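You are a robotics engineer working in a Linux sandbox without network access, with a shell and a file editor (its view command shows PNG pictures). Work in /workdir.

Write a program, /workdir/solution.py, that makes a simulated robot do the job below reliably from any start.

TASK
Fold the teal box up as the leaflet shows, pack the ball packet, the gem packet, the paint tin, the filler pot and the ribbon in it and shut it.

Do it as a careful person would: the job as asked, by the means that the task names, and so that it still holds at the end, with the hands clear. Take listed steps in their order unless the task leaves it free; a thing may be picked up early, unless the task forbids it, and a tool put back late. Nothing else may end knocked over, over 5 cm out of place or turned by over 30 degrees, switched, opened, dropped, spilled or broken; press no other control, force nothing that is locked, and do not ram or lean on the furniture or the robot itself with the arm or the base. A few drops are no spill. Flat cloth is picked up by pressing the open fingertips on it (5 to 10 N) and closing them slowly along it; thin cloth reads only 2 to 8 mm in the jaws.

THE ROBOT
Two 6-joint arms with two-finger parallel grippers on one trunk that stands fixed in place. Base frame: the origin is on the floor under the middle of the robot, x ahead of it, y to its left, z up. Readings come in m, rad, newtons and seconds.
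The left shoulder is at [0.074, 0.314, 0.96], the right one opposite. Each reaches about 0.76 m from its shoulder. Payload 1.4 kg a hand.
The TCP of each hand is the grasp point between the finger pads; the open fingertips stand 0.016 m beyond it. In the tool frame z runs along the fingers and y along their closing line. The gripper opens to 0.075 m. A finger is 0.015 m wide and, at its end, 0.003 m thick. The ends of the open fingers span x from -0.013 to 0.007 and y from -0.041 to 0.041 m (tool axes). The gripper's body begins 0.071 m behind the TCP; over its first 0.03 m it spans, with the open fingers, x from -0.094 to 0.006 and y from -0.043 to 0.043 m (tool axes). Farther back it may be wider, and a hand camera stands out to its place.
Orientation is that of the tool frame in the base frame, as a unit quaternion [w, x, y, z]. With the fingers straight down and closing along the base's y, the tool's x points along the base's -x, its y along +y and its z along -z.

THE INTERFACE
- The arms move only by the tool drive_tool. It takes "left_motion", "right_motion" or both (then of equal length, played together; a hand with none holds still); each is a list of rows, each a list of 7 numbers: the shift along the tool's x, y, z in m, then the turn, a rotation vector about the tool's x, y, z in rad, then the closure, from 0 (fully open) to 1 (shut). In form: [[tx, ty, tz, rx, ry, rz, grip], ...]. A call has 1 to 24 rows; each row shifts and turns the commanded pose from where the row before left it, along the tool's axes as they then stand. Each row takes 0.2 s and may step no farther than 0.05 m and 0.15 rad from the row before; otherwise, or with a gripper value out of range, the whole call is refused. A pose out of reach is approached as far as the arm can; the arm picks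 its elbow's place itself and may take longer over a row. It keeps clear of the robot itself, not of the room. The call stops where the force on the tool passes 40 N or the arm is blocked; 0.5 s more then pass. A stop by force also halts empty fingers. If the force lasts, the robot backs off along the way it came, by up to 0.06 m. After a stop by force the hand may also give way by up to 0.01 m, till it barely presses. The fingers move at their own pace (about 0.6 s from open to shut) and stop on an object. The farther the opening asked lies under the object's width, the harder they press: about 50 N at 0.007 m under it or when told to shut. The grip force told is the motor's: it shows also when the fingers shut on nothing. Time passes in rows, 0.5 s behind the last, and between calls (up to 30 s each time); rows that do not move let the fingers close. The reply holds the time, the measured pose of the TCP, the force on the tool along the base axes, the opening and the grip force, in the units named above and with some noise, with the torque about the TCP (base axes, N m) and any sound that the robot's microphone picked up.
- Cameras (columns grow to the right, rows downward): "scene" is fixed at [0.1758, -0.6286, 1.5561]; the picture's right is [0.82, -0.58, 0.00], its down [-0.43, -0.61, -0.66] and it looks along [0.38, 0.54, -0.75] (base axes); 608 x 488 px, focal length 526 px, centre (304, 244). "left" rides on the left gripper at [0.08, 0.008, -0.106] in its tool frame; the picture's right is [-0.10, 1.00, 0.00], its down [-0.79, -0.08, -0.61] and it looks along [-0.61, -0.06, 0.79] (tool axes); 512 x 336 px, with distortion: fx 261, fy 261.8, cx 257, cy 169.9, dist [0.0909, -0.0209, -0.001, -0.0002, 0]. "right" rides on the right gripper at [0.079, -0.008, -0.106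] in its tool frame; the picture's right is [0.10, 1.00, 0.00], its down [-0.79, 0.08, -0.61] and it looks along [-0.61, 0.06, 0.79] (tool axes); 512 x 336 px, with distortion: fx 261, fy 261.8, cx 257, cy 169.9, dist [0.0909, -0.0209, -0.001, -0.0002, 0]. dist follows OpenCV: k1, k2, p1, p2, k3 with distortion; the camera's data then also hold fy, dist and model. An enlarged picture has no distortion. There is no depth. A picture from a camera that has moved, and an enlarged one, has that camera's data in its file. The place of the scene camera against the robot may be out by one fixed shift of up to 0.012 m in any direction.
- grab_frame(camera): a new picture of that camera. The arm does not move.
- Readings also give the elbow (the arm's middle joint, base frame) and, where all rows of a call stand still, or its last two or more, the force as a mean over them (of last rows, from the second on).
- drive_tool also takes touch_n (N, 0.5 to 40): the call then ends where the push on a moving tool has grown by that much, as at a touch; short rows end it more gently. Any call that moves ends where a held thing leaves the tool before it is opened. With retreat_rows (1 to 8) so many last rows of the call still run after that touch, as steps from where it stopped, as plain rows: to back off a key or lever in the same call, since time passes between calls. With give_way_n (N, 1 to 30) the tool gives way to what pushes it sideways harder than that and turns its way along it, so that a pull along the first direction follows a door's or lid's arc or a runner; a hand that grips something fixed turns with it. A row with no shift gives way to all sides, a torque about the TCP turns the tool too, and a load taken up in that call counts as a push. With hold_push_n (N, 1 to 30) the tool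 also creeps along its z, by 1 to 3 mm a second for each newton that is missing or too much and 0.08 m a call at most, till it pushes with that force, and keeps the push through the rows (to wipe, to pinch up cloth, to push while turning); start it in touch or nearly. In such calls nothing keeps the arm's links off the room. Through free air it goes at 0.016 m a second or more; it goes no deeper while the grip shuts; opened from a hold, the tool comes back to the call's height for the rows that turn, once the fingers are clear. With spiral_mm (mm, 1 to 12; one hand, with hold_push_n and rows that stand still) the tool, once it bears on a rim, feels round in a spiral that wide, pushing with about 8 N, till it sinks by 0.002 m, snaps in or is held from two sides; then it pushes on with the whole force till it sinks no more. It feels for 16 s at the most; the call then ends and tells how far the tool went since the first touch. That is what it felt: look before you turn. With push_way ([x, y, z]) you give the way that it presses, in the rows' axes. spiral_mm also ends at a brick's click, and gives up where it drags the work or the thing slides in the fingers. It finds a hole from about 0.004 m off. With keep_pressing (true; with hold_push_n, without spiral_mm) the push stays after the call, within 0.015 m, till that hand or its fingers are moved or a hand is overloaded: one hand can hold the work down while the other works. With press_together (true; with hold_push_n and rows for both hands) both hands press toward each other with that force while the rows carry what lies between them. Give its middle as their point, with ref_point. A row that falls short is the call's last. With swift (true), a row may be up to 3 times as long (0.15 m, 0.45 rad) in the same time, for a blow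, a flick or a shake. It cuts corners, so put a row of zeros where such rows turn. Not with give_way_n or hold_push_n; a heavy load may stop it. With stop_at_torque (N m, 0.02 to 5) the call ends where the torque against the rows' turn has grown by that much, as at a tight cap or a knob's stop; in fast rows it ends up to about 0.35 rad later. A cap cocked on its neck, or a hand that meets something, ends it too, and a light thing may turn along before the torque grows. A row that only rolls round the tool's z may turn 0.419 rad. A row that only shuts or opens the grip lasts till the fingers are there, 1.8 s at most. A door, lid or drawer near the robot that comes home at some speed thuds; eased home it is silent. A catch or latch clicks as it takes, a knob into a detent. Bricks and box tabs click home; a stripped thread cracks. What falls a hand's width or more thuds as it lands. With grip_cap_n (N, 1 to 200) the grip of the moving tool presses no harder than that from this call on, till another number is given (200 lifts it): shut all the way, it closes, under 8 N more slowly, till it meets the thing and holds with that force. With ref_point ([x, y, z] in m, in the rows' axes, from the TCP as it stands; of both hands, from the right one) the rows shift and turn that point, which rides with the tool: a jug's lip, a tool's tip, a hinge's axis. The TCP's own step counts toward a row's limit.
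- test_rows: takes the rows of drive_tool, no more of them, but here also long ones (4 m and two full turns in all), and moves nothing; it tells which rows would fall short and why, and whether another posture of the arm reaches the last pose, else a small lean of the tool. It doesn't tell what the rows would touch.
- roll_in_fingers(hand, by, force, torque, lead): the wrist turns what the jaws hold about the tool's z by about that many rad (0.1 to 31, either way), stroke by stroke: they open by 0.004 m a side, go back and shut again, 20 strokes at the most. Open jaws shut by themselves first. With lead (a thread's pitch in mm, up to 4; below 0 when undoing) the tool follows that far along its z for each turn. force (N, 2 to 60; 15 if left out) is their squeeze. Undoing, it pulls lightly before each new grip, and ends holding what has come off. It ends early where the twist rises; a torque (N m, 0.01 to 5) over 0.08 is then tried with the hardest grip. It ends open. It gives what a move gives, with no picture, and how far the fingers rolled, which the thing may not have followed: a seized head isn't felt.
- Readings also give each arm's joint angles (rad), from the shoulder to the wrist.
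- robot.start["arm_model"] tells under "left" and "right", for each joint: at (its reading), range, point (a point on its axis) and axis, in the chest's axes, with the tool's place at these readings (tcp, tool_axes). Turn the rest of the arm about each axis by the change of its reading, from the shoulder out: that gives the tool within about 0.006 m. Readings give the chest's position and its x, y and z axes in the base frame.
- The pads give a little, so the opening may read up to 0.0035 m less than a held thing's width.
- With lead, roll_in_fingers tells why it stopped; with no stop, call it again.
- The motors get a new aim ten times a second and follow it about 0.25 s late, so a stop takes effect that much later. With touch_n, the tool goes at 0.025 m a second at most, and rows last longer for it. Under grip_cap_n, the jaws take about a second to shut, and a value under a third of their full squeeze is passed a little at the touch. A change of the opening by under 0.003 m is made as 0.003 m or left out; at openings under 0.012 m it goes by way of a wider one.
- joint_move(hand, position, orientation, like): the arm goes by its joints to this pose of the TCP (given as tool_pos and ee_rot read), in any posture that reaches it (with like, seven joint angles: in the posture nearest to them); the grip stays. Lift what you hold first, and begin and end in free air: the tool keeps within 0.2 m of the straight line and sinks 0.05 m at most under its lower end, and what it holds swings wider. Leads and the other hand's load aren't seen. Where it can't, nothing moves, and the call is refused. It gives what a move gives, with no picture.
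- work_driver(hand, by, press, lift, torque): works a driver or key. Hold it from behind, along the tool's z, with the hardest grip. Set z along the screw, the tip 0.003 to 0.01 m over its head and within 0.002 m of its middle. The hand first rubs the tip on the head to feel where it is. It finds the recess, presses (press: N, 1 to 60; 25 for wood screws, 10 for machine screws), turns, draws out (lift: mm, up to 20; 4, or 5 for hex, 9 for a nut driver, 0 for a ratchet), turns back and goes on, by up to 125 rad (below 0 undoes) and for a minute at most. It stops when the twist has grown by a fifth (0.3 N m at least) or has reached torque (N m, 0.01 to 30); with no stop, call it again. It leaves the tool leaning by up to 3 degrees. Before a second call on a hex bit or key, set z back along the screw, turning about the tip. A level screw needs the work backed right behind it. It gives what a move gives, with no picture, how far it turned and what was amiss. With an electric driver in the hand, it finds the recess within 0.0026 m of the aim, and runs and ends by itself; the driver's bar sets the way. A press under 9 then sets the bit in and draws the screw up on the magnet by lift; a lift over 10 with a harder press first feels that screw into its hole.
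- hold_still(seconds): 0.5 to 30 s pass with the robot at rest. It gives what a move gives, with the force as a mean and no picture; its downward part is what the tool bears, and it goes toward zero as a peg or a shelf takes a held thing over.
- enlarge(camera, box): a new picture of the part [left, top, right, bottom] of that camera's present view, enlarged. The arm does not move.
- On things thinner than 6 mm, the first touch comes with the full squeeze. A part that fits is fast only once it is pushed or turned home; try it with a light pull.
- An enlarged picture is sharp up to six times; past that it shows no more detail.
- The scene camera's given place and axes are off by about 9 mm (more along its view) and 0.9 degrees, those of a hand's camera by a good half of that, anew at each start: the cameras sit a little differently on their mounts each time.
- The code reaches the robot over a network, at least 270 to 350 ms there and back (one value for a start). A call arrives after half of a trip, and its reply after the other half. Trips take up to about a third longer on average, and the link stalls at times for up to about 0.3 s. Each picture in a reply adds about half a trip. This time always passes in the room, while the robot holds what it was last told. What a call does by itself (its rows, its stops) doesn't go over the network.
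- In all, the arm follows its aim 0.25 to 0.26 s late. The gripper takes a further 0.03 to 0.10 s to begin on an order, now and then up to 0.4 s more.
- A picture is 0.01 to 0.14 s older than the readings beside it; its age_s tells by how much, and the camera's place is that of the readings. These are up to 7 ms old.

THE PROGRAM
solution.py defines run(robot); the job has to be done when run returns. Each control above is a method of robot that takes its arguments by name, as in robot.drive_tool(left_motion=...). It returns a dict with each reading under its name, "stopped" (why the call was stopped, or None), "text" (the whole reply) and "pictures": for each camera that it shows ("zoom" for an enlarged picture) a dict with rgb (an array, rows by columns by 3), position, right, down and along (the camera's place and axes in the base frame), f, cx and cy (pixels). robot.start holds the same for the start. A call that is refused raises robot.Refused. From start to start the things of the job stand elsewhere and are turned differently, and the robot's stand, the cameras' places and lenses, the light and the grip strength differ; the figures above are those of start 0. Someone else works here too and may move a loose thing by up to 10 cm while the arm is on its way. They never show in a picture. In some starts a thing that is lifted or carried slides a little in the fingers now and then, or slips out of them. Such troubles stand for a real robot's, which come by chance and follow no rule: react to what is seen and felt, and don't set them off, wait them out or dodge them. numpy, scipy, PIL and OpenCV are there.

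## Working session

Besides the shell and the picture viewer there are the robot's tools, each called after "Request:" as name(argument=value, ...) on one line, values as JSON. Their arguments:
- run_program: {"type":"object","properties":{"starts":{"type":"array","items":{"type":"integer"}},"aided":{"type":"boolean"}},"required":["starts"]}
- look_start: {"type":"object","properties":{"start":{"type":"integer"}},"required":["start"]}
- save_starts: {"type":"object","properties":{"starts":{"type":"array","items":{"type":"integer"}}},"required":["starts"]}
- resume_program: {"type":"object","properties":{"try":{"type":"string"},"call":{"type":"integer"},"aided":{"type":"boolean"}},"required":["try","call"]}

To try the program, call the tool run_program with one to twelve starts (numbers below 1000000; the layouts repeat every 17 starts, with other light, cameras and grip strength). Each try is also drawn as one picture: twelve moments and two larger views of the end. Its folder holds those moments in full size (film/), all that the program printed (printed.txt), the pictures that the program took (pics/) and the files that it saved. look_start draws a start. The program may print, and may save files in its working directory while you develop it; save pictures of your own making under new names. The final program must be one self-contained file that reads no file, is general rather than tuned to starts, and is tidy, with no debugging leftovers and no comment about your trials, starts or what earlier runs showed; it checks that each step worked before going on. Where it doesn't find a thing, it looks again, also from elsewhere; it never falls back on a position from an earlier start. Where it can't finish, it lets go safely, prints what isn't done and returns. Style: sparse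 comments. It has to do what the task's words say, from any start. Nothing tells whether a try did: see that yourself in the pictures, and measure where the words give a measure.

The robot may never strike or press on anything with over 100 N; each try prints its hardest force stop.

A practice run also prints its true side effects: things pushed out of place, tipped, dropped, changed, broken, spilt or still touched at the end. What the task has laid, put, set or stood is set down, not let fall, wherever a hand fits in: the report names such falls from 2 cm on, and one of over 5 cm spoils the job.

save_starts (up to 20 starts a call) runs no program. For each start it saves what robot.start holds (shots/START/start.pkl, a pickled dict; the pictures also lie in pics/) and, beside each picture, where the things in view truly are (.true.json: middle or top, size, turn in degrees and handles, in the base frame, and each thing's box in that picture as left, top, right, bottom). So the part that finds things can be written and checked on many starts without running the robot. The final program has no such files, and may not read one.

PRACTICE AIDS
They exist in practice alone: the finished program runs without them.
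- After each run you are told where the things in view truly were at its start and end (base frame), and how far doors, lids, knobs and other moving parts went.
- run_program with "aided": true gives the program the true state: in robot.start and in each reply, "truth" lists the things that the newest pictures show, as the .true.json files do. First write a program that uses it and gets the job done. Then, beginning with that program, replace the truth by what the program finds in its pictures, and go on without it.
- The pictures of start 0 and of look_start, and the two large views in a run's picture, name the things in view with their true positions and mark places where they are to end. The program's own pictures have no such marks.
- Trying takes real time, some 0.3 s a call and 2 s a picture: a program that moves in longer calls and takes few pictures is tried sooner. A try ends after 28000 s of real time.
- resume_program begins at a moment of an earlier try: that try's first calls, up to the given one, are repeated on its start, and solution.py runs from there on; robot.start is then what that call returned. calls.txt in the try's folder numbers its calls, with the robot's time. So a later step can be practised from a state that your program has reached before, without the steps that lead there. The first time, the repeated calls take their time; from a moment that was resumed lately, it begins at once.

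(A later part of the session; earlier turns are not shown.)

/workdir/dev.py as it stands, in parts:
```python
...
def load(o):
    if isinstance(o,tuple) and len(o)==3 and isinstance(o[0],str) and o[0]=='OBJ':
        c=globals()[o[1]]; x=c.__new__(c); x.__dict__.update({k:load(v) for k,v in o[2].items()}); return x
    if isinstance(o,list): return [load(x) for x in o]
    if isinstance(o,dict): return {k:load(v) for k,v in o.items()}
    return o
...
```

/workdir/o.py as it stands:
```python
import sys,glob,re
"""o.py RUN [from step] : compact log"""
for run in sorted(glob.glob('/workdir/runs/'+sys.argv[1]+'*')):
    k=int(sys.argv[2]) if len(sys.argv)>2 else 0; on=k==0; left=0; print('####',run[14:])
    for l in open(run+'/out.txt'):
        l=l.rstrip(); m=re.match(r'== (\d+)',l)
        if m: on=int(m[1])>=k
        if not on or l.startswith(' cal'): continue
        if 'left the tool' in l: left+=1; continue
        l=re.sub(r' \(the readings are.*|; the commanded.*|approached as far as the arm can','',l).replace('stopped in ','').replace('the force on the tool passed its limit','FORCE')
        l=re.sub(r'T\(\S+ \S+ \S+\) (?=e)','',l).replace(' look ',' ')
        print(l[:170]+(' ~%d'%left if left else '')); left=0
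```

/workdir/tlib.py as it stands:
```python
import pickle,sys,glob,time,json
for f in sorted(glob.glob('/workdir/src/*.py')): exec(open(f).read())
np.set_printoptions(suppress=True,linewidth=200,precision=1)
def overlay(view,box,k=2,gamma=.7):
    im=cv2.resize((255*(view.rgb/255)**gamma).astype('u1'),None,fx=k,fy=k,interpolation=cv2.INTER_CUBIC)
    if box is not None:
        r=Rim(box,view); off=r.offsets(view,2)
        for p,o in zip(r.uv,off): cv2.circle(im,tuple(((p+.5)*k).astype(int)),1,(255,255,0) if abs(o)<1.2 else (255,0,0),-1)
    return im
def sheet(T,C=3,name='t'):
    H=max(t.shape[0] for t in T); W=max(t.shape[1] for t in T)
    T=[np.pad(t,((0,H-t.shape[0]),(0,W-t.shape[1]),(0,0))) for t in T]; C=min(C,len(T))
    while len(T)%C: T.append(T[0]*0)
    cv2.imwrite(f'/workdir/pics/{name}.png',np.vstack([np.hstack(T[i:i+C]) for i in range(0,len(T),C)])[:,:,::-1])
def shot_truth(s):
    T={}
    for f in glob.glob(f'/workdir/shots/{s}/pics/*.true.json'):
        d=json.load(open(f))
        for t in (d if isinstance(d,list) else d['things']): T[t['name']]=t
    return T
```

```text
truly, at the end (base frame, m): teal box middle [0.398, -0.041, 0.741], turned 180.0 degrees; ball packet middle [0.438, -0.013, 0.753], turned 180.0 degrees; teal box inside top [0.398, -0.042, 0.743], turned 180.0 degrees; gem packet middle [0.362, -0.045, 0.752], turned 179.0 degrees; paint tin middle [0.368, 0.0, 0.753], turned 35.0 degrees; filler pot middle [0.375, -0.092, 0.753], turned 21.0 degrees; ribbon middle [0.426, -0.075, 0.752], turned 124.0 degrees; supplies board middle [0.496, 0.292, 0.758], turned 125.0 degrees; teal box right back ear middle [0.345, -0.124, 0.768], turned to 89.5 degrees (shut 90.0, open 0.0); teal box back wall middle [0.397, -0.128, 0.768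], turned to 87.7 degrees (shut 90.0, open 0.0); teal box left back ear middle [0.45, -0.124, 0.768], turned to 89.5 degrees (shut 90.0, open 0.0)
truly, parts that move: teal box right front ear turns from 90 (shut) to 0 (open) degrees: -0 at the start, -1.1 to 130.4 on the way, 89.6 at the end; teal box front wall turns from 90 (shut) to 0 (open) degrees: -0 at the start, -3.8 to 91.2 on the way, 89.5 at the end; teal box wall top turns from 90 (shut) to 0 (open) degrees: -0 at the start, -0.1 to 90.1 on the way, 80.6 at the end; teal box inner wall turns from 90 (shut) to 0 (open) degrees: -0 at the start, -0 to 109.1 on the way, 98.5 at the end; teal box right side turns from 90 (shut) to 0 (open) degrees: -0 at the start, -0 to 130.6 on the way, 89.6 at the end; teal box left front ear turns from 90 (shut) to 0 (open) degrees: -0 at the start, -2.6 to 130.2 on the way, 89.6 at the end; teal box left side turns from 90 (shut) to 0 (open) degrees: -0 at the start, -0 to 133.3 on the way, 89.6 at the end; teal box right back ear turns from 90 (shut) to 0 (open) degrees: 0 at the start, -0.9 to 148 on the way, 89.5 at the end

start 52: the program ran to its end; ended at 1759 s after 813 calls; force stops 0; side effects: none; picture: runs/079_start52/film.png
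truly, at the start (base frame, m): teal box middle [0.382, -0.198, 0.741], turned 170.0 degrees; ball packet middle [0.508, 0.204, 0.758], turned -39.0 degrees; teal box inside top [0.382, -0.2, 0.743], turned 170.0 degrees; gem packet middle [0.49, 0.117, 0.757], turned -39.0 degrees; paint tin middle [0.375, 0.102, 0.758], turned -39.0 degrees; filler pot middle [0.438, 0.052, 0.758], turned -39.0 degrees; ribbon middle [0.427, 0.167, 0.757], turned -39.0 degrees; teal box right front ear middle [0.295, -0.069, 0.741], turned to -0.0 degrees (shut 90.0, open 0.0); teal box front wall middle [0.401, -0.086, 0.741], turned to -0.0 degrees (shut 90.0, open 0.0); teal box right side middle [0.276, -0.18, 0.741], turned to -0.0 degrees (shut 90.0, open 0.0); teal box wall top middle [0.406, -0.057, 0.741], turned to -0.0 degrees (shut 90.0, open 0.0); teal box inner wall middle [0.411, -0.028, 0.741], turned to -0.0 degrees (shut 90.0, open 0.0); supplies board middle [0.466, 0.151, 0.758], turned -39.0 degrees; teal box left front ear middle [0.508, -0.105, 0.741], turned to -0.0 degrees (shut 90.0, open 0.0); teal box right back ear middle [0.257, -0.291, 0.741], turned to 0.0 degrees (shut 90.0, open 0.0); teal box left side middle [0.489, -0.216, 0.741], turned to -0.0 degrees (shut 90.0, open 0.0)
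truly, at the end (base frame, m): teal box middle [0.373, -0.168, 0.741], turned -180.0 degrees; ball packet middle [0.414, -0.142, 0.753], turned 0.0 degrees; teal box inside top [0.373, -0.17, 0.743], turned -180.0 degrees; gem packet middle [0.335, -0.17, 0.752], turned -28.0 degrees; paint tin middle [0.343, -0.122, 0.753], turned -98.0 degrees; filler pot middle [0.347, -0.222, 0.753], turned -98.0 degrees; ribbon middle [0.403, -0.192, 0.752], turned -99.0 degrees; teal box right back ear middle [0.321, -0.252, 0.768], turned to 89.5 degrees (shut 90.0, open 0.0); teal box back wall middle [0.374, -0.256, 0.768], turned to 87.7 degrees (shut 90.0, open 0.0); teal box left back ear middle [0.426, -0.252, 0.768], turned to 89.5 degrees (shut 90.0, open 0.0); teal box lid middle [0.373, -0.175, 0.791], turned to 94.5 degrees (shut 90.0, open 0.0); teal box right lid wing middle [0.297, -0.173, 0.77], turned to 91.3 degrees (shut 90.0, open 0.0); teal box right side middle [0.292, -0.169, 0.768], turned to 89.7 degrees (shut 90.0, open 0.0); teal box left lid wing middle [0.451, -0.172, 0.77], turned to 89.1 degrees (shut 90.0, open 0.0); teal box left side middle [0.455, -0.168, 0.768], turned to 89.7 degrees (shut 90.0, open 0.0); supplies board middle [0.466, 0.151, 0.758], turned -39.0 degrees
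truly, parts that move: teal box right front ear turns from 90 (shut) to 0 (open) degrees: -0 at the start, -2 to 130.2 on the way, 89.6 at the end; teal box front wall turns from 90 (shut) to 0 (open) degrees: -0 at the start, -4.5 to 91.1 on the way, 89.5 at the end; teal box right side turns from 90 (shut) to 0 (open) degrees: -0 at the start, -0 to 122.9 on the way, 89.7 at the end; teal box wall top turns from 90 (shut) to 0 (open) degrees: -0 at the start, -0.1 to 102.1 on the way, 84.3 at the end; teal box inner wall turns from 90 (shut) to 0 (open) degrees: -0 at the start, -1.1 to 104.3 on the way, 94.9 at the end; teal box left front ear turns from 90 (shut) to 0 (open) degrees: -0 at the start, -22.4 to 131.1 on the way, 89.6 at the end; teal box right back ear turns from 90 (shut) to 0 (open) degrees: 0 at the start, -0.2 to 148.5 on the way, 89.5 at the end; teal box left side turns from 90 (shut) to 0 (open) degrees: -0 at the start, -0 to 146 on the way, 89.7 at the end

start 53: the program ran to its end; ended at 2057 s after 949 calls; force stops 1, the hardest at 40 N; side effects: none; picture: runs/079_start53/film.png
truly, at the start (base frame, m): teal box middle [0.464, -0.191, 0.741], turned 162.0 degrees; ball packet middle [0.401, 0.278, 0.758], turned 47.0 degrees; teal box inside top [0.464, -0.193, 0.743], turned 162.0 degrees; gem packet middle [0.487, 0.253, 0.757], turned 47.0 degrees; paint tin middle [0.493, 0.138, 0.758], turned 47.0 degrees; filler pot middle [0.548, 0.196, 0.758], turned 47.0 degrees; ribbon middle [0.432, 0.195, 0.757], turned 47.0 degrees; teal box right side middle [0.361, -0.157, 0.741], turned to -0.0 degrees (shut 90.0, open 0.0); teal box right front ear middle [0.397, -0.05, 0.741], turned to -0.0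 degrees (shut 90.0, open 0.0); teal box right back ear middle [0.326, -0.264, 0.741], turned to 0.0 degrees (shut 90.0, open 0.0); teal box front wall middle [0.499, -0.083, 0.741], turned to -0.0 degrees (shut 90.0, open 0.0); teal box wall top middle [0.509, -0.055, 0.741], turned to -0.0 degrees (shut 90.0, open 0.0); teal box back wall middle [0.429, -0.299, 0.741], turned to -0.0 degrees (shut 90.0, open 0.0); teal box inner wall middle [0.518, -0.027, 0.741], turned to -0.0 degrees (shut 90.0, open 0.0); teal box right lid wing middle [0.301, -0.374, 0.741], turned to 0.0 degrees (shut 90.0, open 0.0); teal box left side middle [0.567, -0.225, 0.741], turned to -0.0 degrees (shut 90.0, open 0.0)
truly, at the end (base frame, m): teal box middle [0.407, -0.069, 0.741], turned -176.0 degrees; ball packet middle [0.442, -0.041, 0.753], turned 3.0 degrees; teal box inside top [0.407, -0.07, 0.743], turned -176.0 degrees; gem packet middle [0.365, -0.075, 0.752], turned 2.0 degrees; paint tin middle [0.375, -0.025, 0.753], turned -25.0 degrees; filler pot middle [0.387, -0.117, 0.753], turned -25.0 degrees; ribbon middle [0.445, -0.097, 0.752], turned -10.0 degrees; supplies board middle [0.452, 0.232, 0.758], turned 47.0 degrees; teal box right back ear middle [0.36, -0.155, 0.768], turned to 89.5 degrees (shut 90.0, open 0.0); teal box back wall middle [0.412, -0.156, 0.768], turned to 87.7 degrees (shut 90.0, open 0.0); teal box left back ear middle [0.464, -0.149, 0.768], turned to 89.5 degrees (shut 90.0, open 0.0)
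truly, parts that move: teal box right side turns from 90 (shut) to 0 (open) degrees: -0 at the start, -0 to 119.6 on the way, 89.6 at the end; teal box right front ear turns from 90 (shut) to 0 (open) degrees: -0 at the start, -2.4 to 130.5 on the way, 89.6 at the end; teal box right back ear turns from 90 (shut) to 0 (open) degrees: 0 at the start, -4.4 to 148.1 on the way, 89.5 at the end; teal box front wall turns from 90 (shut) to 0 (open) degrees: -0 at the start, -6.2 to 90.7 on the way, 89.5 at the end; teal box wall top turns from 90 (shut) to 0 (open) degrees: -0 at the start, -0.1 to 101.7 on the way, 83.2 at the end; teal box back wall turns from 90 (shut) to 0 (open) degrees: -0 at the start, -0.2 to 89.2 on the way, 87.7 at the end; teal box inner wall turns from 90 (shut) to 0 (open) degrees: -0 at the start, -3.8 to 105.8 on the way, 96 at the end; teal box right lid wing turns from 90 (shut) to 0 (open) degrees: 0 at the start, 0 to 155.4 on the way, 90.7 at the end

start 54: the program ran to its end; ended at 1993 s after 910 calls; force stops 0; side effects: none; picture: runs/079_start54/film.png
truly, at the start (base frame, m): teal box middle [0.424, -0.391, 0.741], turned 161.0 degrees; ball packet middle [0.439, 0.04, 0.758], turned 152.0 degrees; teal box inside top [0.424, -0.393, 0.743], turned 161.0 degrees; gem packet middle [0.441, 0.13, 0.757], turned 152.0 degrees; paint tin middle [0.551, 0.165, 0.758], turned 152.0 degrees; filler pot middle [0.48, 0.203, 0.758], turned 152.0 degrees; ribbon middle [0.512, 0.092, 0.757], turned 152.0 degrees; teal box right front ear middle [0.359, -0.25, 0.741], turned to -0.0 degrees (shut 90.0, open 0.0); teal box right side middle [0.322, -0.356, 0.741], turned to -0.0 degrees (shut 90.0, open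 0.0); teal box front wall middle [0.461, -0.284, 0.741], turned to -0.0 degrees (shut 90.0, open 0.0); teal box wall top middle [0.471, -0.256, 0.741], turned to -0.0 degrees (shut 90.0, open 0.0); teal box inner wall middle [0.48, -0.228, 0.741], turned to -0.0 degrees (shut 90.0, open 0.0); teal box right back ear middle [0.285, -0.462, 0.741], turned to 0.0 degrees (shut 90.0, open 0.0); teal box left front ear middle [0.563, -0.32, 0.741], turned to -0.0 degrees (shut 90.0, open 0.0); teal box back wall middle [0.387, -0.498, 0.741], turned to -0.0 degrees (shut 90.0, open 0.0); teal box left side middle [0.526, -0.426, 0.741], turned to -0.0 degrees (shut 90.0, open 0.0)
truly, at the end (base frame, m): teal box middle [0.328, -0.122, 0.741], turned 180.0 degrees; ball packet middle [0.362, -0.095, 0.753], turned 180.0 degrees; teal box inside top [0.328, -0.124, 0.743], turned 180.0 degrees; gem packet middle [0.287, -0.127, 0.752], turned -166.0 degrees; paint tin middle [0.298, -0.076, 0.753], turned 77.0 degrees; filler pot middle [0.305, -0.172, 0.753], turned 77.0 degrees; ribbon middle [0.356, -0.143, 0.752], turned 77.0 degrees; teal box lid flap middle [0.326, -0.433, 0.764], turned to 68.4 degrees (shut 90.0, open 0.0); teal box right lid wing middle [0.251, -0.346, 0.764], turned to 93.7 degrees (shut 90.0, open 0.0); teal box lid middle [0.327, -0.343, 0.744], turned to -1.7 degrees (shut 90.0, open 0.0); teal box left lid wing middle [0.404, -0.347, 0.764], turned to 89.6 degrees (shut 90.0, open 0.0); teal box back wall middle [0.327, -0.235, 0.742], turned to 1.9 degrees (shut 90.0, open 0.0); teal box right back ear middle [0.276, -0.206, 0.768], turned to 87.3 degrees (shut 90.0, open 0.0); teal box left back ear middle [0.379, -0.207, 0.767], turned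 to 87.0 degrees (shut 90.0, open 0.0); teal box right side middle [0.247, -0.122, 0.768], turned to 90.5 degrees (shut 90.0, open 0.0); teal box left side middle [0.409, -0.123, 0.768], turned to 91.4 degrees (shut 90.0, open 0.0)
truly, parts that move: teal box right front ear turns from 90 (shut) to 0 (open) degrees: -0 at the start, -1.2 to 131 on the way, 89.6 at the end; teal box right side turns from 90 (shut) to 0 (open) degrees: -0 at the start, -0 to 126.4 on the way, 90.5 at the end; teal box front wall turns from 90 (shut) to 0 (open) degrees: -0 at the start, -4.3 to 90.7 on the way, 89.5 at the end; teal box wall top turns from 90 (shut) to 0 (open) degrees: -0 at the start, -0.1 to 89 on the way, 82.3 at the end; teal box inner wall turns from 90 (shut) to 0 (open) degrees: -0 at the start, -0 to 110.3 on the way, 96.8 at the end; teal box right back ear turns from 90 (shut) to 0 (open) degrees: 0 at the start, 0 to 148.4 on the way, 87.3 at the end; teal box left front ear turns from 90 (shut) to 0 (open) degrees: -0 at the start, -11.4 to 130.8 on the way, 89.6 at the end; teal box back wall turns from 90 (shut) to 0 (open) degrees: -0 at the start, -1.3 to 67.9 on the way, 1.9 at the end

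start 55: the program ran to its end; ended at 1703 s after 808 calls; force stops 1, the hardest at 40 N; side effects: none; picture: runs/079_start55/film.png
truly, at the start (base frame, m): teal box middle [0.4, -0.189, 0.741], turned 152.0 degrees; ball packet middle [0.481, 0.148, 0.758], turned 132.0 degrees; teal box inside top [0.4, -0.19, 0.743], turned 152.0 degrees; gem packet middle [0.514, 0.231, 0.757], turned 132.0 degrees; paint tin middle [0.63, 0.226, 0.758], turned 132.0 degrees; filler pot middle [0.576, 0.286, 0.758], turned 132.0 degrees; ribbon middle [0.568, 0.171, 0.757], turned 132.0 degrees; teal box right front ear middle [0.357, -0.039, 0.741], turned to -0.0 degrees (shut 90.0, open 0.0); teal box right side middle [0.304, -0.139, 0.741], turned to -0.0 degrees (shut 90.0, open 0.0); teal box front wall middle [0.453, -0.088, 0.741], turned to -0.0 degrees (shut 90.0, open 0.0); teal box right back ear middle [0.252, -0.239, 0.741], turned to 0.0 degrees (shut 90.0, open 0.0); teal box wall top middle [0.467, -0.062, 0.741], turned to -0.0 degrees (shut 90.0, open 0.0); teal box inner wall middle [0.48, -0.036, 0.741], turned to -0.0 degrees (shut 90.0, open 0.0); supplies board middle [0.532, 0.193, 0.758], turned 132.0 degrees; teal box back wall middle [0.348, -0.289, 0.741], turned to -0.0 degrees (shut 90.0, open 0.0); teal box left front ear middle [0.548, -0.139, 0.741], turned to -0.0 degrees (shut 90.0, open 0.0)
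truly, at the end (base frame, m): teal box middle [0.383, -0.063, 0.741], turned -179.0 degrees; ball packet middle [0.418, -0.034, 0.753], turned -179.0 degrees; teal box inside top [0.383, -0.064, 0.743], turned -179.0 degrees; gem packet middle [0.341, -0.067, 0.752], turned 180.0 degrees; paint tin middle [0.35, -0.021, 0.753], turned 57.0 degrees; filler pot middle [0.359, -0.114, 0.753], turned 43.0 degrees; ribbon middle [0.411, -0.082, 0.752], turned 72.0 degrees; teal box right back ear middle [0.332, -0.147, 0.768], turned to 89.5 degrees (shut 90.0, open 0.0); teal box back wall middle [0.384, -0.15, 0.768], turned to 87.6 degrees (shut 90.0, open 0.0); teal box left back ear middle [0.436, -0.145, 0.768], turned to 89.5 degrees (shut 90.0, open 0.0); supplies board middle [0.532, 0.193, 0.758], turned 132.0 degrees
truly, parts that move: teal box right front ear turns from 90 (shut) to 0 (open) degrees: -0 at the start, -1.1 to 130.3 on the way, 89.6 at the end; teal box right side turns from 90 (shut) to 0 (open) degrees: -0 at the start, -0 to 127.6 on the way, 89.7 at the end; teal box front wall turns from 90 (shut) to 0 (open) degrees: -0 at the start, -3 to 90.5 on the way, 89.5 at the end; teal box right back ear turns from 90 (shut) to 0 (open) degrees: 0 at the start, -0.1 to 148.5 on the way, 89.5 at the end; teal box wall top turns from 90 (shut) to 0 (open) degrees: -0 at the start, -0.1 to 96.6 on the way, 81.1 at the end; teal box inner wall turns from 90 (shut) to 0 (open) degrees: -0 at the start, -0.1 to 100.1 on the way, 98 at the end; teal box back wall turns from 90 (shut) to 0 (open) degrees: -0 at the start, -1 to 89.3 on the way, 87.6 at the end; teal box left front ear turns from 90 (shut) to 0 (open) degrees: -0 at the start, -20.3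 to 131.4 on the way, 89.6 at the end

start 56: the program ran to its end; ended at 1936 s after 910 calls; force stops 0; side effects: none; picture: runs/079_start56/film.png
truly, at the start (base frame, m): teal box middle [0.358, -0.183, 0.741], turned 176.0 degrees; ball packet middle [0.39, 0.312, 0.758], turned 5.0 degrees; teal box inside top [0.358, -0.185, 0.743], turned 176.0 degrees; gem packet middle [0.437, 0.236, 0.757], turned 5.0 degrees; paint tin middle [0.365, 0.146, 0.758], turned 5.0 degrees; filler pot middle [0.444, 0.153, 0.758], turned 5.0 degrees; ribbon middle [0.357, 0.229, 0.757], turned 5.0 degrees; supplies board middle [0.396, 0.244, 0.758], turned 5.0 degrees; teal box right front ear middle [0.257, -0.064, 0.741], turned to -0.0 degrees (shut 90.0, open 0.0); teal box front wall middle [0.365, -0.07, 0.741], turned to -0.0 degrees (shut 90.0, open 0.0); teal box wall top middle [0.367, -0.04, 0.741], turned to -0.0 degrees (shut 90.0, open 0.0); teal box right side middle [0.25, -0.176, 0.741], turned to -0.0 degrees (shut 90.0, open 0.0); teal box inner wall middle [0.369, -0.011, 0.741], turned to -0.0 degrees (shut 90.0, open 0.0); teal box left front ear middle [0.473, -0.078, 0.741], turned to -0.0 degrees (shut 90.0, open 0.0); teal box right back ear middle [0.243, -0.288, 0.741], turned to 0.0 degrees (shut 90.0, open 0.0); teal box left side middle [0.466, -0.19, 0.741], turned to -0.0 degrees (shut 90.0, open 0.0)
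truly, at the end (base frame, m): teal box middle [0.375, -0.056, 0.741], turned -178.0 degrees; ball packet middle [0.411, -0.028, 0.753], turned 3.0 degrees; teal box inside top [0.375, -0.057, 0.743], turned -178.0 degrees; gem packet middle [0.33, -0.063, 0.752], turned 1.0 degrees; paint tin middle [0.34, -0.015, 0.753], turned -53.0 degrees; filler pot middle [0.352, -0.109, 0.753], turned -68.0 degrees; ribbon middle [0.4, -0.077, 0.752], turned -98.0 degrees; supplies board middle [0.396, 0.244, 0.758], turned 5.0 degrees; teal box right back ear middle [0.325, -0.141, 0.768], turned to 89.4 degrees (shut 90.0, open 0.0); teal box back wall middle [0.378, -0.143, 0.768], turned to 87.6 degrees (shut 90.0, open 0.0); teal box left back ear middle [0.43, -0.137, 0.768], turned to 89.4 degrees (shut 90.0, open 0.0)
truly, parts that move: teal box right front ear turns from 90 (shut) to 0 (open) degrees: -0 at the start, -1.2 to 130.5 on the way, 89.6 at the end; teal box front wall turns from 90 (shut) to 0 (open) degrees: -0 at the start, -3.5 to 90.6 on the way, 89.5 at the end; teal box wall top turns from 90 (shut) to 0 (open) degrees: -0 at the start, -0.1 to 89.4 on the way, 86.4 at the end; teal box right side turns from 90 (shut) to 0 (open) degrees: -0 at the start, -0 to 125.3 on the way, 89.2 at the end; teal box inner wall turns from 90 (shut) to 0 (open) degrees: -0 at the start, -0 to 111.3 on the way, 92.8 at the end; teal box left front ear turns from 90 (shut) to 0 (open) degrees: -0 at the start, -2.5 to 131.3 on the way, 89.6 at the end; teal box right back ear turns from 90 (shut) to 0 (open) degrees: 0 at the start, 0 to 148.4 on the way, 89.4 at the end; teal box left side turns from 90 (shut) to 0 (open) degrees: -0 at the start, -0 to 130.5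 on the way, 89.1 at the end

start 45: the program ran to its end; ended at 1755 s after 826 calls; force stops 1, the hardest at 40 N; side effects: none; picture: runs/079_start45/film.png
truly, at the start (base frame, m): teal box middle [0.367, -0.236, 0.741], turned 157.0 degrees; ball packet middle [0.462, 0.123, 0.758], turned -128.0 degrees; teal box inside top [0.366, -0.237, 0.743], turned 157.0 degrees; gem packet middle [0.374, 0.14, 0.757], turned -128.0 degrees; paint tin middle [0.357, 0.254, 0.758], turned -128.0 degrees; filler pot middle [0.308, 0.19, 0.758], turned -128.0 degrees; ribbon middle [0.423, 0.203, 0.757], turned -128.0 degrees; teal box front wall middle [0.411, -0.131, 0.741], turned to -0.0 degrees (shut 90.0, open 0.0); teal box wall top middle [0.422, -0.103, 0.741], turned to -0.0 degrees (shut 90.0, open 0.0); teal box right front ear middle [0.31, -0.09, 0.741], turned to -0.0 degrees (shut 90.0, open 0.0); teal box right side middle [0.267, -0.194, 0.741], turned to -0.0 degrees (shut 90.0, open 0.0); teal box inner wall middle [0.433, -0.076, 0.741], turned to -0.0 degrees (shut 90.0, open 0.0); supplies board middle [0.408, 0.164, 0.758], turned -128.0 degrees; teal box left front ear middle [0.51, -0.173, 0.741], turned to -0.0 degrees (shut 90.0, open 0.0); teal box left side middle [0.467, -0.277, 0.741], turned to -0.0 degrees (shut 90.0, open 0.0); teal box back wall middle [0.324, -0.34, 0.741], turned to -0.0 degrees (shut 90.0, open 0.0)
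truly, at the end (base frame, m): teal box middle [0.369, -0.131, 0.741], turned -176.0 degrees; ball packet middle [0.404, -0.102, 0.753], turned -176.0 degrees; teal box inside top [0.369, -0.133, 0.743], turned -176.0 degrees; gem packet middle [0.327, -0.138, 0.752], turned -177.0 degrees; paint tin middle [0.337, -0.094, 0.753], turned 162.0 degrees; filler pot middle [0.35, -0.187, 0.753], turned 177.0 degrees; ribbon middle [0.404, -0.158, 0.752], turned 176.0 degrees; teal box right back ear middle [0.323, -0.218, 0.768], turned to 89.5 degrees (shut 90.0, open 0.0); teal box back wall middle [0.375, -0.219, 0.768], turned to 87.6 degrees (shut 90.0, open 0.0); teal box left back ear middle [0.427, -0.211, 0.768], turned to 89.5 degrees (shut 90.0, open 0.0); teal box lid middle [0.37, -0.139, 0.795], turned to 92.3 degrees (shut 90.0, open 0.0); teal box right lid wing middle [0.293, -0.141, 0.774], turned to 90.1 degrees (shut 90.0, open 0.0); teal box right side middle [0.288, -0.137, 0.768], turned to 89.5 degrees (shut 90.0, open 0.0); supplies board middle [0.408, 0.164, 0.758], turned -128.0 degrees; leaflet middle [0.63, -0.254, 0.873], turned -97.0 degrees; teal box left lid wing middle [0.446, -0.13, 0.774], turned to 89.5 degrees (shut 90.0, open 0.0)
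truly, parts that move: teal box front wall turns from 90 (shut) to 0 (open) degrees: -0 at the start, -2 to 90.5 on the way, 89.5 at the end; teal box wall top turns from 90 (shut) to 0 (open) degrees: -0 at the start, -0.1 to 96.9 on the way, 83 at the end; teal box right front ear turns from 90 (shut) to 0 (open) degrees: -0 at the start, -3.4 to 130.3 on the way, 89.6 at the end; teal box right side turns from 90 (shut) to 0 (open) degrees: -0 at the start, -0 to 137 on the way, 89.5 at the end; teal box inner wall turns from 90 (shut) to 0 (open) degrees: -0 at the start, -0 to 100.9 on the way, 96.2 at the end; teal box left front ear turns from 90 (shut) to 0 (open) degrees: -0 at the start, -27.8 to 131.8 on the way, 89.6 at the end; teal box left side turns from 90 (shut) to 0 (open) degrees: -0 at the start, -0 to 147.9 on the way, 89.3 at the end; teal box back wall turns from 90 (shut) to 0 (open) degrees: -0 at the start, -0.8 to 87.6 on the way, 87.6 at the end

start 46: the program ran to its end; ended at 1811 s after 865 calls; force stops 1, the hardest at 40 N; side effects: none; picture: runs/079_start46/film.png
truly, at the start (base frame, m): teal box middle [0.503, -0.131, 0.741], turned 169.0 degrees; ball packet middle [0.491, 0.269, 0.758], turned 65.0 degrees; teal box inside top [0.503, -0.133, 0.743], turned 169.0 degrees; gem packet middle [0.58, 0.272, 0.757], turned 65.0 degrees; paint tin middle [0.623, 0.164, 0.758], turned 65.0 degrees; filler pot middle [0.656, 0.237, 0.758], turned 65.0 degrees; ribbon middle [0.547, 0.199, 0.757], turned 65.0 degrees; teal box right side middle [0.397, -0.112, 0.741], turned to -0.0 degrees (shut 90.0, open 0.0); teal box right front ear middle [0.417, -0.001, 0.741], turned to -0.0 degrees (shut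 90.0, open 0.0); teal box right back ear middle [0.376, -0.222, 0.741], turned to 0.0 degrees (shut 90.0, open 0.0); teal box front wall middle [0.524, -0.02, 0.741], turned to -0.0 degrees (shut 90.0, open 0.0); teal box wall top middle [0.529, 0.009, 0.741], turned to -0.0 degrees (shut 90.0, open 0.0); teal box inner wall middle [0.535, 0.038, 0.741], turned to -0.0 degrees (shut 90.0, open 0.0); teal box back wall middle [0.482, -0.243, 0.741], turned to -0.0 degrees (shut 90.0, open 0.0); teal box right lid wing middle [0.366, -0.334, 0.741], turned to 0.0 degrees (shut 90.0, open 0.0); teal box left side middle [0.609, -0.151, 0.741], turned to -0.0 degrees (shut 90.0, open 0.0)
truly, at the end (base frame, m): teal box middle [0.425, -0.029, 0.741], turned -177.0 degrees; ball packet middle [0.454, 0.0, 0.753], turned 2.0 degrees; teal box inside top [0.425, -0.031, 0.743], turned -177.0 degrees; gem packet middle [0.379, -0.035, 0.752], turned 3.0 degrees; paint tin middle [0.388, 0.008, 0.753], turned -6.0 degrees; filler pot middle [0.403, -0.089, 0.753], turned -22.0 degrees; ribbon middle [0.443, -0.049, 0.752], turned -21.0 degrees; supplies board middle [0.553, 0.24, 0.758], turned 65.0 degrees; teal box right back ear middle [0.377, -0.116, 0.768], turned to 89.5 degrees (shut 90.0, open 0.0); teal box back wall middle [0.429, -0.117, 0.768], turned to 87.7 degrees (shut 90.0, open 0.0)
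truly, parts that move: teal box right side turns from 90 (shut) to 0 (open) degrees: -0 at the start, -0 to 137.9 on the way, 89.8 at the end; teal box right front ear turns from 90 (shut) to 0 (open) degrees: -0 at the start, -6.8 to 131.1 on the way, 89.6 at the end; teal box right back ear turns from 90 (shut) to 0 (open) degrees: 0 at the start, -6.8 to 148.3 on the way, 89.5 at the end; teal box front wall turns from 90 (shut) to 0 (open) degrees: -0 at the start, -2.9 to 90.5 on the way, 89.5 at the end; teal box wall top turns from 90 (shut) to 0 (open) degrees: -0 at the start, -0.3 to 100.3 on the way, 81.8 at the end; teal box inner wall turns from 90 (shut) to 0 (open) degrees: -0 at the start, -4.2 to 105.7 on the way, 97.4 at the end; teal box back wall turns from 90 (shut) to 0 (open) degrees: -0 at the start, -1.2 to 87.7 on the way, 87.7 at the end; teal box right lid wing turns from 90 (shut) to 0 (open) degrees: 0 at the start, 0 to 154.3 on the way, 89.8 at the end

start 48: the program ran to its end; ended at 2019 s after 998 calls; force stops 0; side effects: none; picture: runs/079_start48/film.png
truly, at the start (base frame, m): teal box middle [0.4, -0.221, 0.741], turned 176.0 degrees; ball packet middle [0.499, 0.128, 0.758], turned -136.0 degrees; teal box inside top [0.4, -0.223, 0.743], turned 176.0 degrees; gem packet middle [0.415, 0.158, 0.757], turned -136.0 degrees; paint tin middle [0.415, 0.273, 0.758], turned -136.0 degrees; filler pot middle [0.358, 0.218, 0.758], turned -136.0 degrees; ribbon middle [0.473, 0.213, 0.757], turned -136.0 degrees; teal box right front ear middle [0.299, -0.102, 0.741], turned to -0.0 degrees (shut 90.0, open 0.0); teal box front wall middle [0.407, -0.108, 0.741], turned to -0.0 degrees (shut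 90.0, open 0.0); teal box wall top middle [0.409, -0.078, 0.741], turned to -0.0 degrees (shut 90.0, open 0.0); teal box right side middle [0.292, -0.214, 0.741], turned to -0.0 degrees (shut 90.0, open 0.0); teal box inner wall middle [0.411, -0.049, 0.741], turned to -0.0 degrees (shut 90.0, open 0.0); supplies board middle [0.452, 0.177, 0.758], turned -136.0 degrees; teal box left front ear middle [0.515, -0.115, 0.741], turned to -0.0 degrees (shut 90.0, open 0.0); teal box right back ear middle [0.285, -0.327, 0.741], turned to 0.0 degrees (shut 90.0, open 0.0); teal box left side middle [0.508, -0.228, 0.741], turned to -0.0 degrees (shut 90.0, open 0.0)
truly, at the end (base frame, m): teal box middle [0.357, -0.096, 0.741], turned -180.0 degrees; ball packet middle [0.393, -0.067, 0.753], turned 179.0 degrees; teal box inside top [0.357, -0.097, 0.743], turned -180.0 degrees; gem packet middle [0.316, -0.098, 0.752], turned 179.0 degrees; paint tin middle [0.328, -0.052, 0.753], turned 134.0 degrees; filler pot middle [0.334, -0.15, 0.753], turned 149.0 degrees; ribbon middle [0.379, -0.119, 0.752], turned 122.0 degrees; teal box right back ear middle [0.304, -0.179, 0.768], turned to 89.6 degrees (shut 90.0, open 0.0); teal box back wall middle [0.357, -0.183, 0.768], turned to 87.6 degrees (shut 90.0, open 0.0); teal box left back ear middle [0.409, -0.179, 0.768], turned to 89.6 degrees (shut 90.0, open 0.0); supplies board middle [0.452, 0.177, 0.758], turned -136.0 degrees; teal box lid middle [0.357, -0.103, 0.795], turned to 92.3 degrees (shut 90.0, open 0.0); teal box right lid wing middle [0.279, -0.1, 0.774], turned to 89.5 degrees (shut 90.0, open 0.0); teal box right side middle [0.275, -0.096, 0.768], turned to 89.3 degrees (shut 90.0, open 0.0)
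truly, parts that move: teal box right front ear turns from 90 (shut) to 0 (open) degrees: -0 at the start, -0.9 to 130.4 on the way, 89.6 at the end; teal box front wall turns from 90 (shut) to 0 (open) degrees: -0 at the start, -3.7 to 90.5 on the way, 89.5 at the end; teal box wall top turns from 90 (shut) to 0 (open) degrees: -0 at the start, -0.1 to 96.8 on the way, 82.8 at the end; teal box right side turns from 90 (shut) to 0 (open) degrees: -0 at the start, -0 to 125.5 on the way, 89.3 at the end; teal box inner wall turns from 90 (shut) to 0 (open) degrees: -0 at the start, -0 to 100 on the way, 96.4 at the end; teal box left front ear turns from 90 (shut) to 0 (open) degrees: -0 at the start, -9.2 to 131.4 on the way, 89.6 at the end; teal box right back ear turns from 90 (shut) to 0 (open) degrees: 0 at the start, -0.2 to 148.5 on the way, 89.6 at the end; teal box left side turns from 90 (shut) to 0 (open) degrees: -0 at the start, -0 to 140.6 on the way, 89.3 at the end
```

```bash
cd /workdir; cp -r src old/src_079; python3 o.py 079 | grep -E "####|Trouble|broken|GAVE|== end|Traceback|Error" | cut -c1-230
```

```text
#### 079_start17
Trouble with the gem packet: the fingers have missed
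Trouble with packing: the gem packet isn't to be seen
Trouble with packing: the gem packet isn't to be seen
Trouble with packing: the gem packet isn't to be seen
Trouble with packing: the gem packet isn't to be seen
Trouble with packing: the gem packet isn't to be seen
GAVE UP
== end #769 t=1737 T(0.422 -0.016 0) flap 68 nbe 87 nw 92 fw 89
#### 079_start27
A pinch is broken off: the card isn't in the fingers
Trouble with shutting the lid: the box has been moved
== end #867 t=1813 T(0.390 -0.039 1) back 88 nbe 90 fbe 90
#### 079_start32
A pinch is broken off: the card isn't in the fingers
Trouble with the inner wall: row 2 (left hand): FORCE at 40 N
A pinch is broken off: the card isn't in the fingers
== end #947 t=2005 T(0.398 -0.041 0) back 88 nbe 90 fbe 90
#### 079_start34
== end #771 t=1672 T(0.418 -0.022 3) back 88 nbe 90
#### 079_start45
A pinch is broken off: row 2 (right hand): FORCE at 40 N
Trouble with the paint tin: the fingers have missed
== end #826 t=1755 T(0.369 -0.131 4) back 88 lid 92 near 90 nbe 90 nw 90 fbe 90 fw 90
#### 079_start46
A pinch is broken off: the card isn't in the fingers
Trouble with the ears: row 1 (left hand): FORCE at 40 N
Trouble with the ears: the box can't be made out
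== end #865 t=1811 T(0.425 -0.029 3) back 88 nbe 90
#### 079_start48
A pinch is broken off: the card isn't in the fingers
A pinch is broken off: the card isn't in the fingers
A pinch is broken off: the card isn't in the fingers
Trouble with the wings and the flap: the arm would meet the robot's body
A pinch is broken off: the arm would meet the robot's body
A pinch is broken off: the arm would meet the robot's body
A pinch is broken off: the arm would meet the robot's body
Trouble with the wings and the flap: the arm would meet the robot's body
Trouble with the wings and the flap: the arm would meet the robot's body
Trouble with the wings and the flap: the arm would meet the robot's body
== end #998 t=2019 T(0.357 -0.096 0) back 88 lid 92 near 89 nbe 90 nw 90 fbe 90
#### 079_start52
== end #813 t=1758 T(0.373 -0.168 0) back 88 lid 94 near 90 nbe 90 nw 91 far 90 fbe 90 fw 89
#### 079_start53
A pinch is broken off: the card isn't in the fingers
A pinch is broken off: the card isn't in the fingers
Trouble with the side walls: the box has been moved
Trouble with the inner wall: row 2 (left hand): FORCE at 40 N
A pinch is broken off: the card isn't in the fingers
Trouble with the ball packet: the fingers have missed
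== end #949 t=2057 T(0.407 -0.069 4) back 88 nbe 90 fbe 90
#### 079_start54
A pinch is broken off: the card isn't in the fingers
Trouble with packing: the ribbon isn't to be seen
Trouble with packing: the ribbon isn't to be seen
Trouble with packing: the ribbon isn't to be seen
Trouble with packing: the ribbon isn't to be seen
Trouble with packing: the ribbon isn't to be seen
GAVE UP
== end #910 t=1993 T(0.328 -0.122 0) flap 68 near 90 nbe 87 nw 94 far 91 fbe 87 fw 90
#### 079_start55
A pinch is broken off: row 2 (right hand): FORCE at 40 N
== end #808 t=1703 T(0.383 -0.063 1) back 88 nbe 90 fbe 90
#### 079_start56
A pinch is broken off: the card isn't in the fingers
Trouble with the back wall: joint 4 at its end (1 is at the shoulder)
A pinch is broken off: the card isn't in the fingers
== end #910 t=1936 T(0.375 -0.056 2) back 88 nbe 89 fbe 89
```

```bash
cd /workdir && python3 o.py 079_start17 9 | cut -c1-200 | head -30; python3 o.py 079_start54 9 | cut -c1-200 | head -50
```

```text
#### 079_start17
== 9 packing #571 t=1231
  #578 ball packet 1.00 z8 [ 1. -6.]
  #601 ball packet 1.00 seat [36. 30.] true in box (37 30 12) yaw 0 tilt 0
  #604 gem packet 0.95 z8 [-1. -9.]
Trouble with the gem packet: the fingers have missed
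  #614 no gem packet (span 0.04)
  #616 no gem packet (span 0.15)
  #618 no gem packet (span 0.15)
  #620 no gem packet (span 0.15)
  #622 no gem packet (span 0.15)
  #624 no gem packet (span 0.15)
  #627 no gem packet (span 0.15)
  #629 no gem packet (span 0.15)
  #631 no gem packet (span 0.28)
  #633 no gem packet (span 0.28)
  #635 no gem packet (span 0.28)
  #637 no gem packet (span 0.28)
  #639 no gem packet (span 0.28)
  #641 no gem packet (span 0.28)
  #643 no gem packet (span 0.28)
Trouble with packing: the gem packet isn't to be seen
  #647 no gem packet (span 0.15)
  #647 no paint tin (span 0.15)
  #647 no filler pot (span 0.15)
  #647 no ribbon (span 0.15)
  #649 no gem packet (span 0.15)
  #651 no gem packet (span 0.15)
  #653 no gem packet (span 0.15)
  #655 no gem packet (span 0.15)
#### 079_start54
== 9 packing #609 t=1304
  #631 ball packet 1.00 z8 [11. -0.]
  #653 ball packet 1.00 seat [34. 27.] true in box (34 27 12) yaw 0 tilt 0
  #656 gem packet 1.00 z8 [13.  1.]
  #679 gem packet 0.99 seat [-41.  -5.] true in box (-41 -5 11) yaw 14 tilt 0
  #682 paint tin 1.00 z8 [12.  1.]
  #704 paint tin 0.94 seat [-31.  43.] true in box (-30 46 12) yaw 77 tilt 0
  #707 filler pot 1.00 z8 [13.  2.]
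  #730 filler pot 1.00 seat [-22. -51.] true in box (-23 -50 12) yaw 77 tilt 0
  #732 ribbon 0.98 z8 [10.  2.]
  #755 no ribbon (span 0.04)
  #757 no ribbon (span 0.15)
  #759 no ribbon (span 0.15)
  #761 no ribbon (span 0.15)
  #763 no ribbon (span 0.15)
  #765 no ribbon (span 0.15)
  #767 no ribbon (span 0.15)
  #769 no ribbon (span 0.15)
  #771 no ribbon (span 0.28)
  #773 no ribbon (span 0.28)
  #775 no ribbon (span 0.28)
  #777 no ribbon (span 0.28)
  #779 no ribbon (span 0.28)
  #782 no ribbon (span 0.28)
  #784 no ribbon (span 0.28)
Trouble with packing: the ribbon isn't to be seen
  #788 no ribbon (span 0.15)
  #790 no ribbon (span 0.15)
  #792 no ribbon (span 0.15)
  #794 no ribbon (span 0.15)
  #796 no ribbon (span 0.15)
  #798 no ribbon (span 0.15)
  #800 no ribbon (span 0.15)
  #802 no ribbon (span 0.28)
  #804 no ribbon (span 0.28)
  #806 no ribbon (span 0.28)
  #808 no ribbon (span 0.28)
  #810 no ribbon (span 0.28)
  #813 no ribbon (span 0.28)
  #815 no ribbon (span 0.28)
Trouble with packing: the ribbon isn't to be seen
  #819 no ribbon (span 0.15)
  #821 no ribbon (span 0.15)
  #823 no ribbon (span 0.15)
  #825 no ribbon (span 0.15)
  #827 no ribbon (span 0.15)
  #829 no ribbon (span 0.15)
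  #831 no ribbon (span 0.15)
  #833 no ribbon (span 0.28)
```

```bash
cd /workdir && cat lk.py; cat glib.py | head -40; ls runs/079_start17/pics | tail -5
```

```text
"""lk.py run n1,n2,.. [k] [cols] : overlays of logged looks (refit with current code if env R=1)"""
import sys,os
exec(open('/workdir/tlib.py').read())
def looks(tag):
    return pickle.load(open(sorted(glob.glob('/workdir/runs/'+tag+'*'))[-1]+'/looks.pkl','rb'))
def mkview(l):
    p=dict(l['pic']); p['rgb']=cv2.imdecode(p['rgb'],1); v=View(p); v.pose=l['pose']; return v
if __name__=='__main__':
    L=looks(sys.argv[1]); ns=list(map(int,sys.argv[2].split(','))); k=float(sys.argv[3]) if len(sys.argv)>3 else 1.5; T=[]
    for l in L:
        if l['n'] in ns:
            v=mkview(l); b=Box(*l['fit'][:2])
            if os.environ.get('R'):
                f=find_box(Box(*l['box']),v,l['unsure'],*l['a'],**l['kw']); b=f.box; print(l['n'],f.count,round(f.share,2),f.good,{c:(round(b.fold[c]),f.shows(c)) for c in l['unsure'] or ()})
            im=overlay(v,None if os.environ.get('N') else b,k); cv2.putText(im,str(l['n']),(20,30),0,.8,(255,255,255),2); T.append(im)
    sheet(T,int(sys.argv[4]) if len(sys.argv)>4 else 2)
exec(open('/workdir/lk.py').read().split("if __"+"name__")[0])
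src=open('/workdir/dev.py').read(); exec(src[src.index('def load'):src.index('class Spy')])
def picture(p):
    d=json.load(open(p[:-4]+'.json')); d['rgb']=cv2.imread(p)[:,:,::-1]; return d
def rundir(s): return sorted(glob.glob('/workdir/runs/'+s+'*'))[-1]
def job(s,k): 
    J=load(pickle.load(open(rundir(s)+'/state%d.pkl'%k,'rb'))[2]); J.left,J.right=J.hands; return J
827_left.png
829_left.json
829_left.png
831_left.json
831_left.png
```

```bash
cd /workdir && ls runs/079_start17/pics | grep png | tr '\n' ' ' | cut -c1-1500; echo; python3 - <<'E'
import pickle,numpy as np
calls=pickle.load(open('/workdir/runs/079_start17/calls.pkl','rb'))
for n,name,kw,r in calls:
    if 602<=n<=616:
        t=[x for x in r.get('truth',[]) if x['name']=='gem packet']
        print(n,name,len(kw.get('left_motion',[])),np.round(r.get('left_tool_pos',[0]),3),r.get('left_gripper_width'),r.get('left_gripper_force'),r.get('left_ft_force'),t and (t[0]['centre'],t[0]['yaw'],t[0]['tilt']))
E
```

```text
000_left.png 000_right.png 000_scene.png 002_scene.png 004_right.png 007_right.png 010_right.png 013_right.png 015_right.png 018_right.png 020_right.png 023_right.png 025_right.png 028_right.png 031_right.png 035_right.png 039_right.png 042_right.png 044_right.png 047_right.png 048_scene.png 052_right.png 076_right.png 096_right.png 099_right.png 103_right.png 114_right.png 118_right.png 136_right.png 157_right.png 161_right.png 171_right.png 174_right.png 190_right.png 195_left.png 198_left.png 200_left.png 202_left.png 204_left.png 207_left.png 209_left.png 211_left.png 213_left.png 217_left.png 219_left.png 226_right.png 238_right.png 241_right.png 253_right.png 257_right.png 267_right.png 274_left.png 280_right.png 292_right.png 298_right.png 323_right.png 326_right.png 328_right.png 331_right.png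 334_right.png 344_right.png 347_right.png 360_right.png 361_right.png 364_right.png 416_right.png 420_right.png 434_right.png 438_right.png 440_right.png 450_right.png 455_left.png 465_right.png 483_right.png 486_right.png 504_right.png 506_right.png 524_right.png 526_right.png 542_right.png 544_right.png 546_right.png 548_right.png 567_right.png 569_right.png 586_right.png 588_right.png 607_right.png 627_right.png 632_left.png 634_left.png 636_left.png 646_left.png 659_left.png 660_left.png 663_left.png 673_left.png 675_left.png 677_left.png 679_left.png 681_left.png 683_left.png 687_left.png 689_left.png 691_left.png 693_left.png 695_left.png 697_left.png 699_left.png 701_left

602 drive_tool 24 [0.573 0.247 0.853] 0.0749 0.0 [6.6, -0.7, 0.2] ([0.605, 0.275, 0.757], 34.0, 0)
603 drive_tool 2 [0.579 0.258 0.852] 0.0749 0.1 [-0.8, 0.6, -0.7] ([0.605, 0.275, 0.757], 34.0, 0)
604 grab_frame 0 [0] None None None ([0.605, 0.275, 0.757], 34.0, 0)
605 drive_tool 4 [0.593 0.267 0.807] 0.0562 0.1 [-2.4, -0.2, 0.5] ([0.563, 0.309, 0.757], 28.0, 0)
606 drive_tool 1 [0.592 0.267 0.803] 0.0562 0.0 [-10.2, 0.1, 0.0] ([0.563, 0.309, 0.757], 28.0, 0)
607 drive_tool 3 [0.598 0.271 0.787] 0.0562 0.1 [-7.8, -0.6, 4.0] ([0.566, 0.309, 0.759], 28.0, 6)
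608 drive_tool 1 [0.6   0.269 0.786] 0.0558 0.0 [-9.1, -1.3, 4.4] ([0.568, 0.306, 0.762], 28.0, 19)
609 drive_tool 3 [0.6   0.275 0.77 ] 0.0 12.3 [-0.5, -0.5, 0.5] ([0.574, 0.301, 0.765], 27.0, 90)
610 hold_still 0 [0.6   0.275 0.77 ] 0.0 12.0 [0.4, -0.8, 1.5] ([0.574, 0.301, 0.765], 27.0, 90)
611 drive_tool 3 [0.601 0.275 0.77 ] 0.0079 0.1 [-0.8, 0.0, 1.1] ([0.574, 0.301, 0.765], 27.0, 90)
612 drive_tool 4 [0.598 0.273 0.822] 0.0079 0.0 [-8.7, 0.5, -1.4] ([0.574, 0.301, 0.765], 27.0, 90)
613 drive_tool 11 [0.566 0.279 0.873] 0.0749 0.1 [3.4, -0.1, 0.3] ([0.574, 0.301, 0.765], 27.0, 90)
614 grab_frame 0 [0] None None None ([0.574, 0.301, 0.765], 27.0, 90)
615 drive_tool 15 [0.357 0.226 0.918] 0.0 38.4 [2.3, -0.6, -0.5] ([0.574, 0.301, 0.765], 27.0, 90)
616 grab_frame 0 [0] None None None ([0.574, 0.301, 0.765], 27.0, 90)
```

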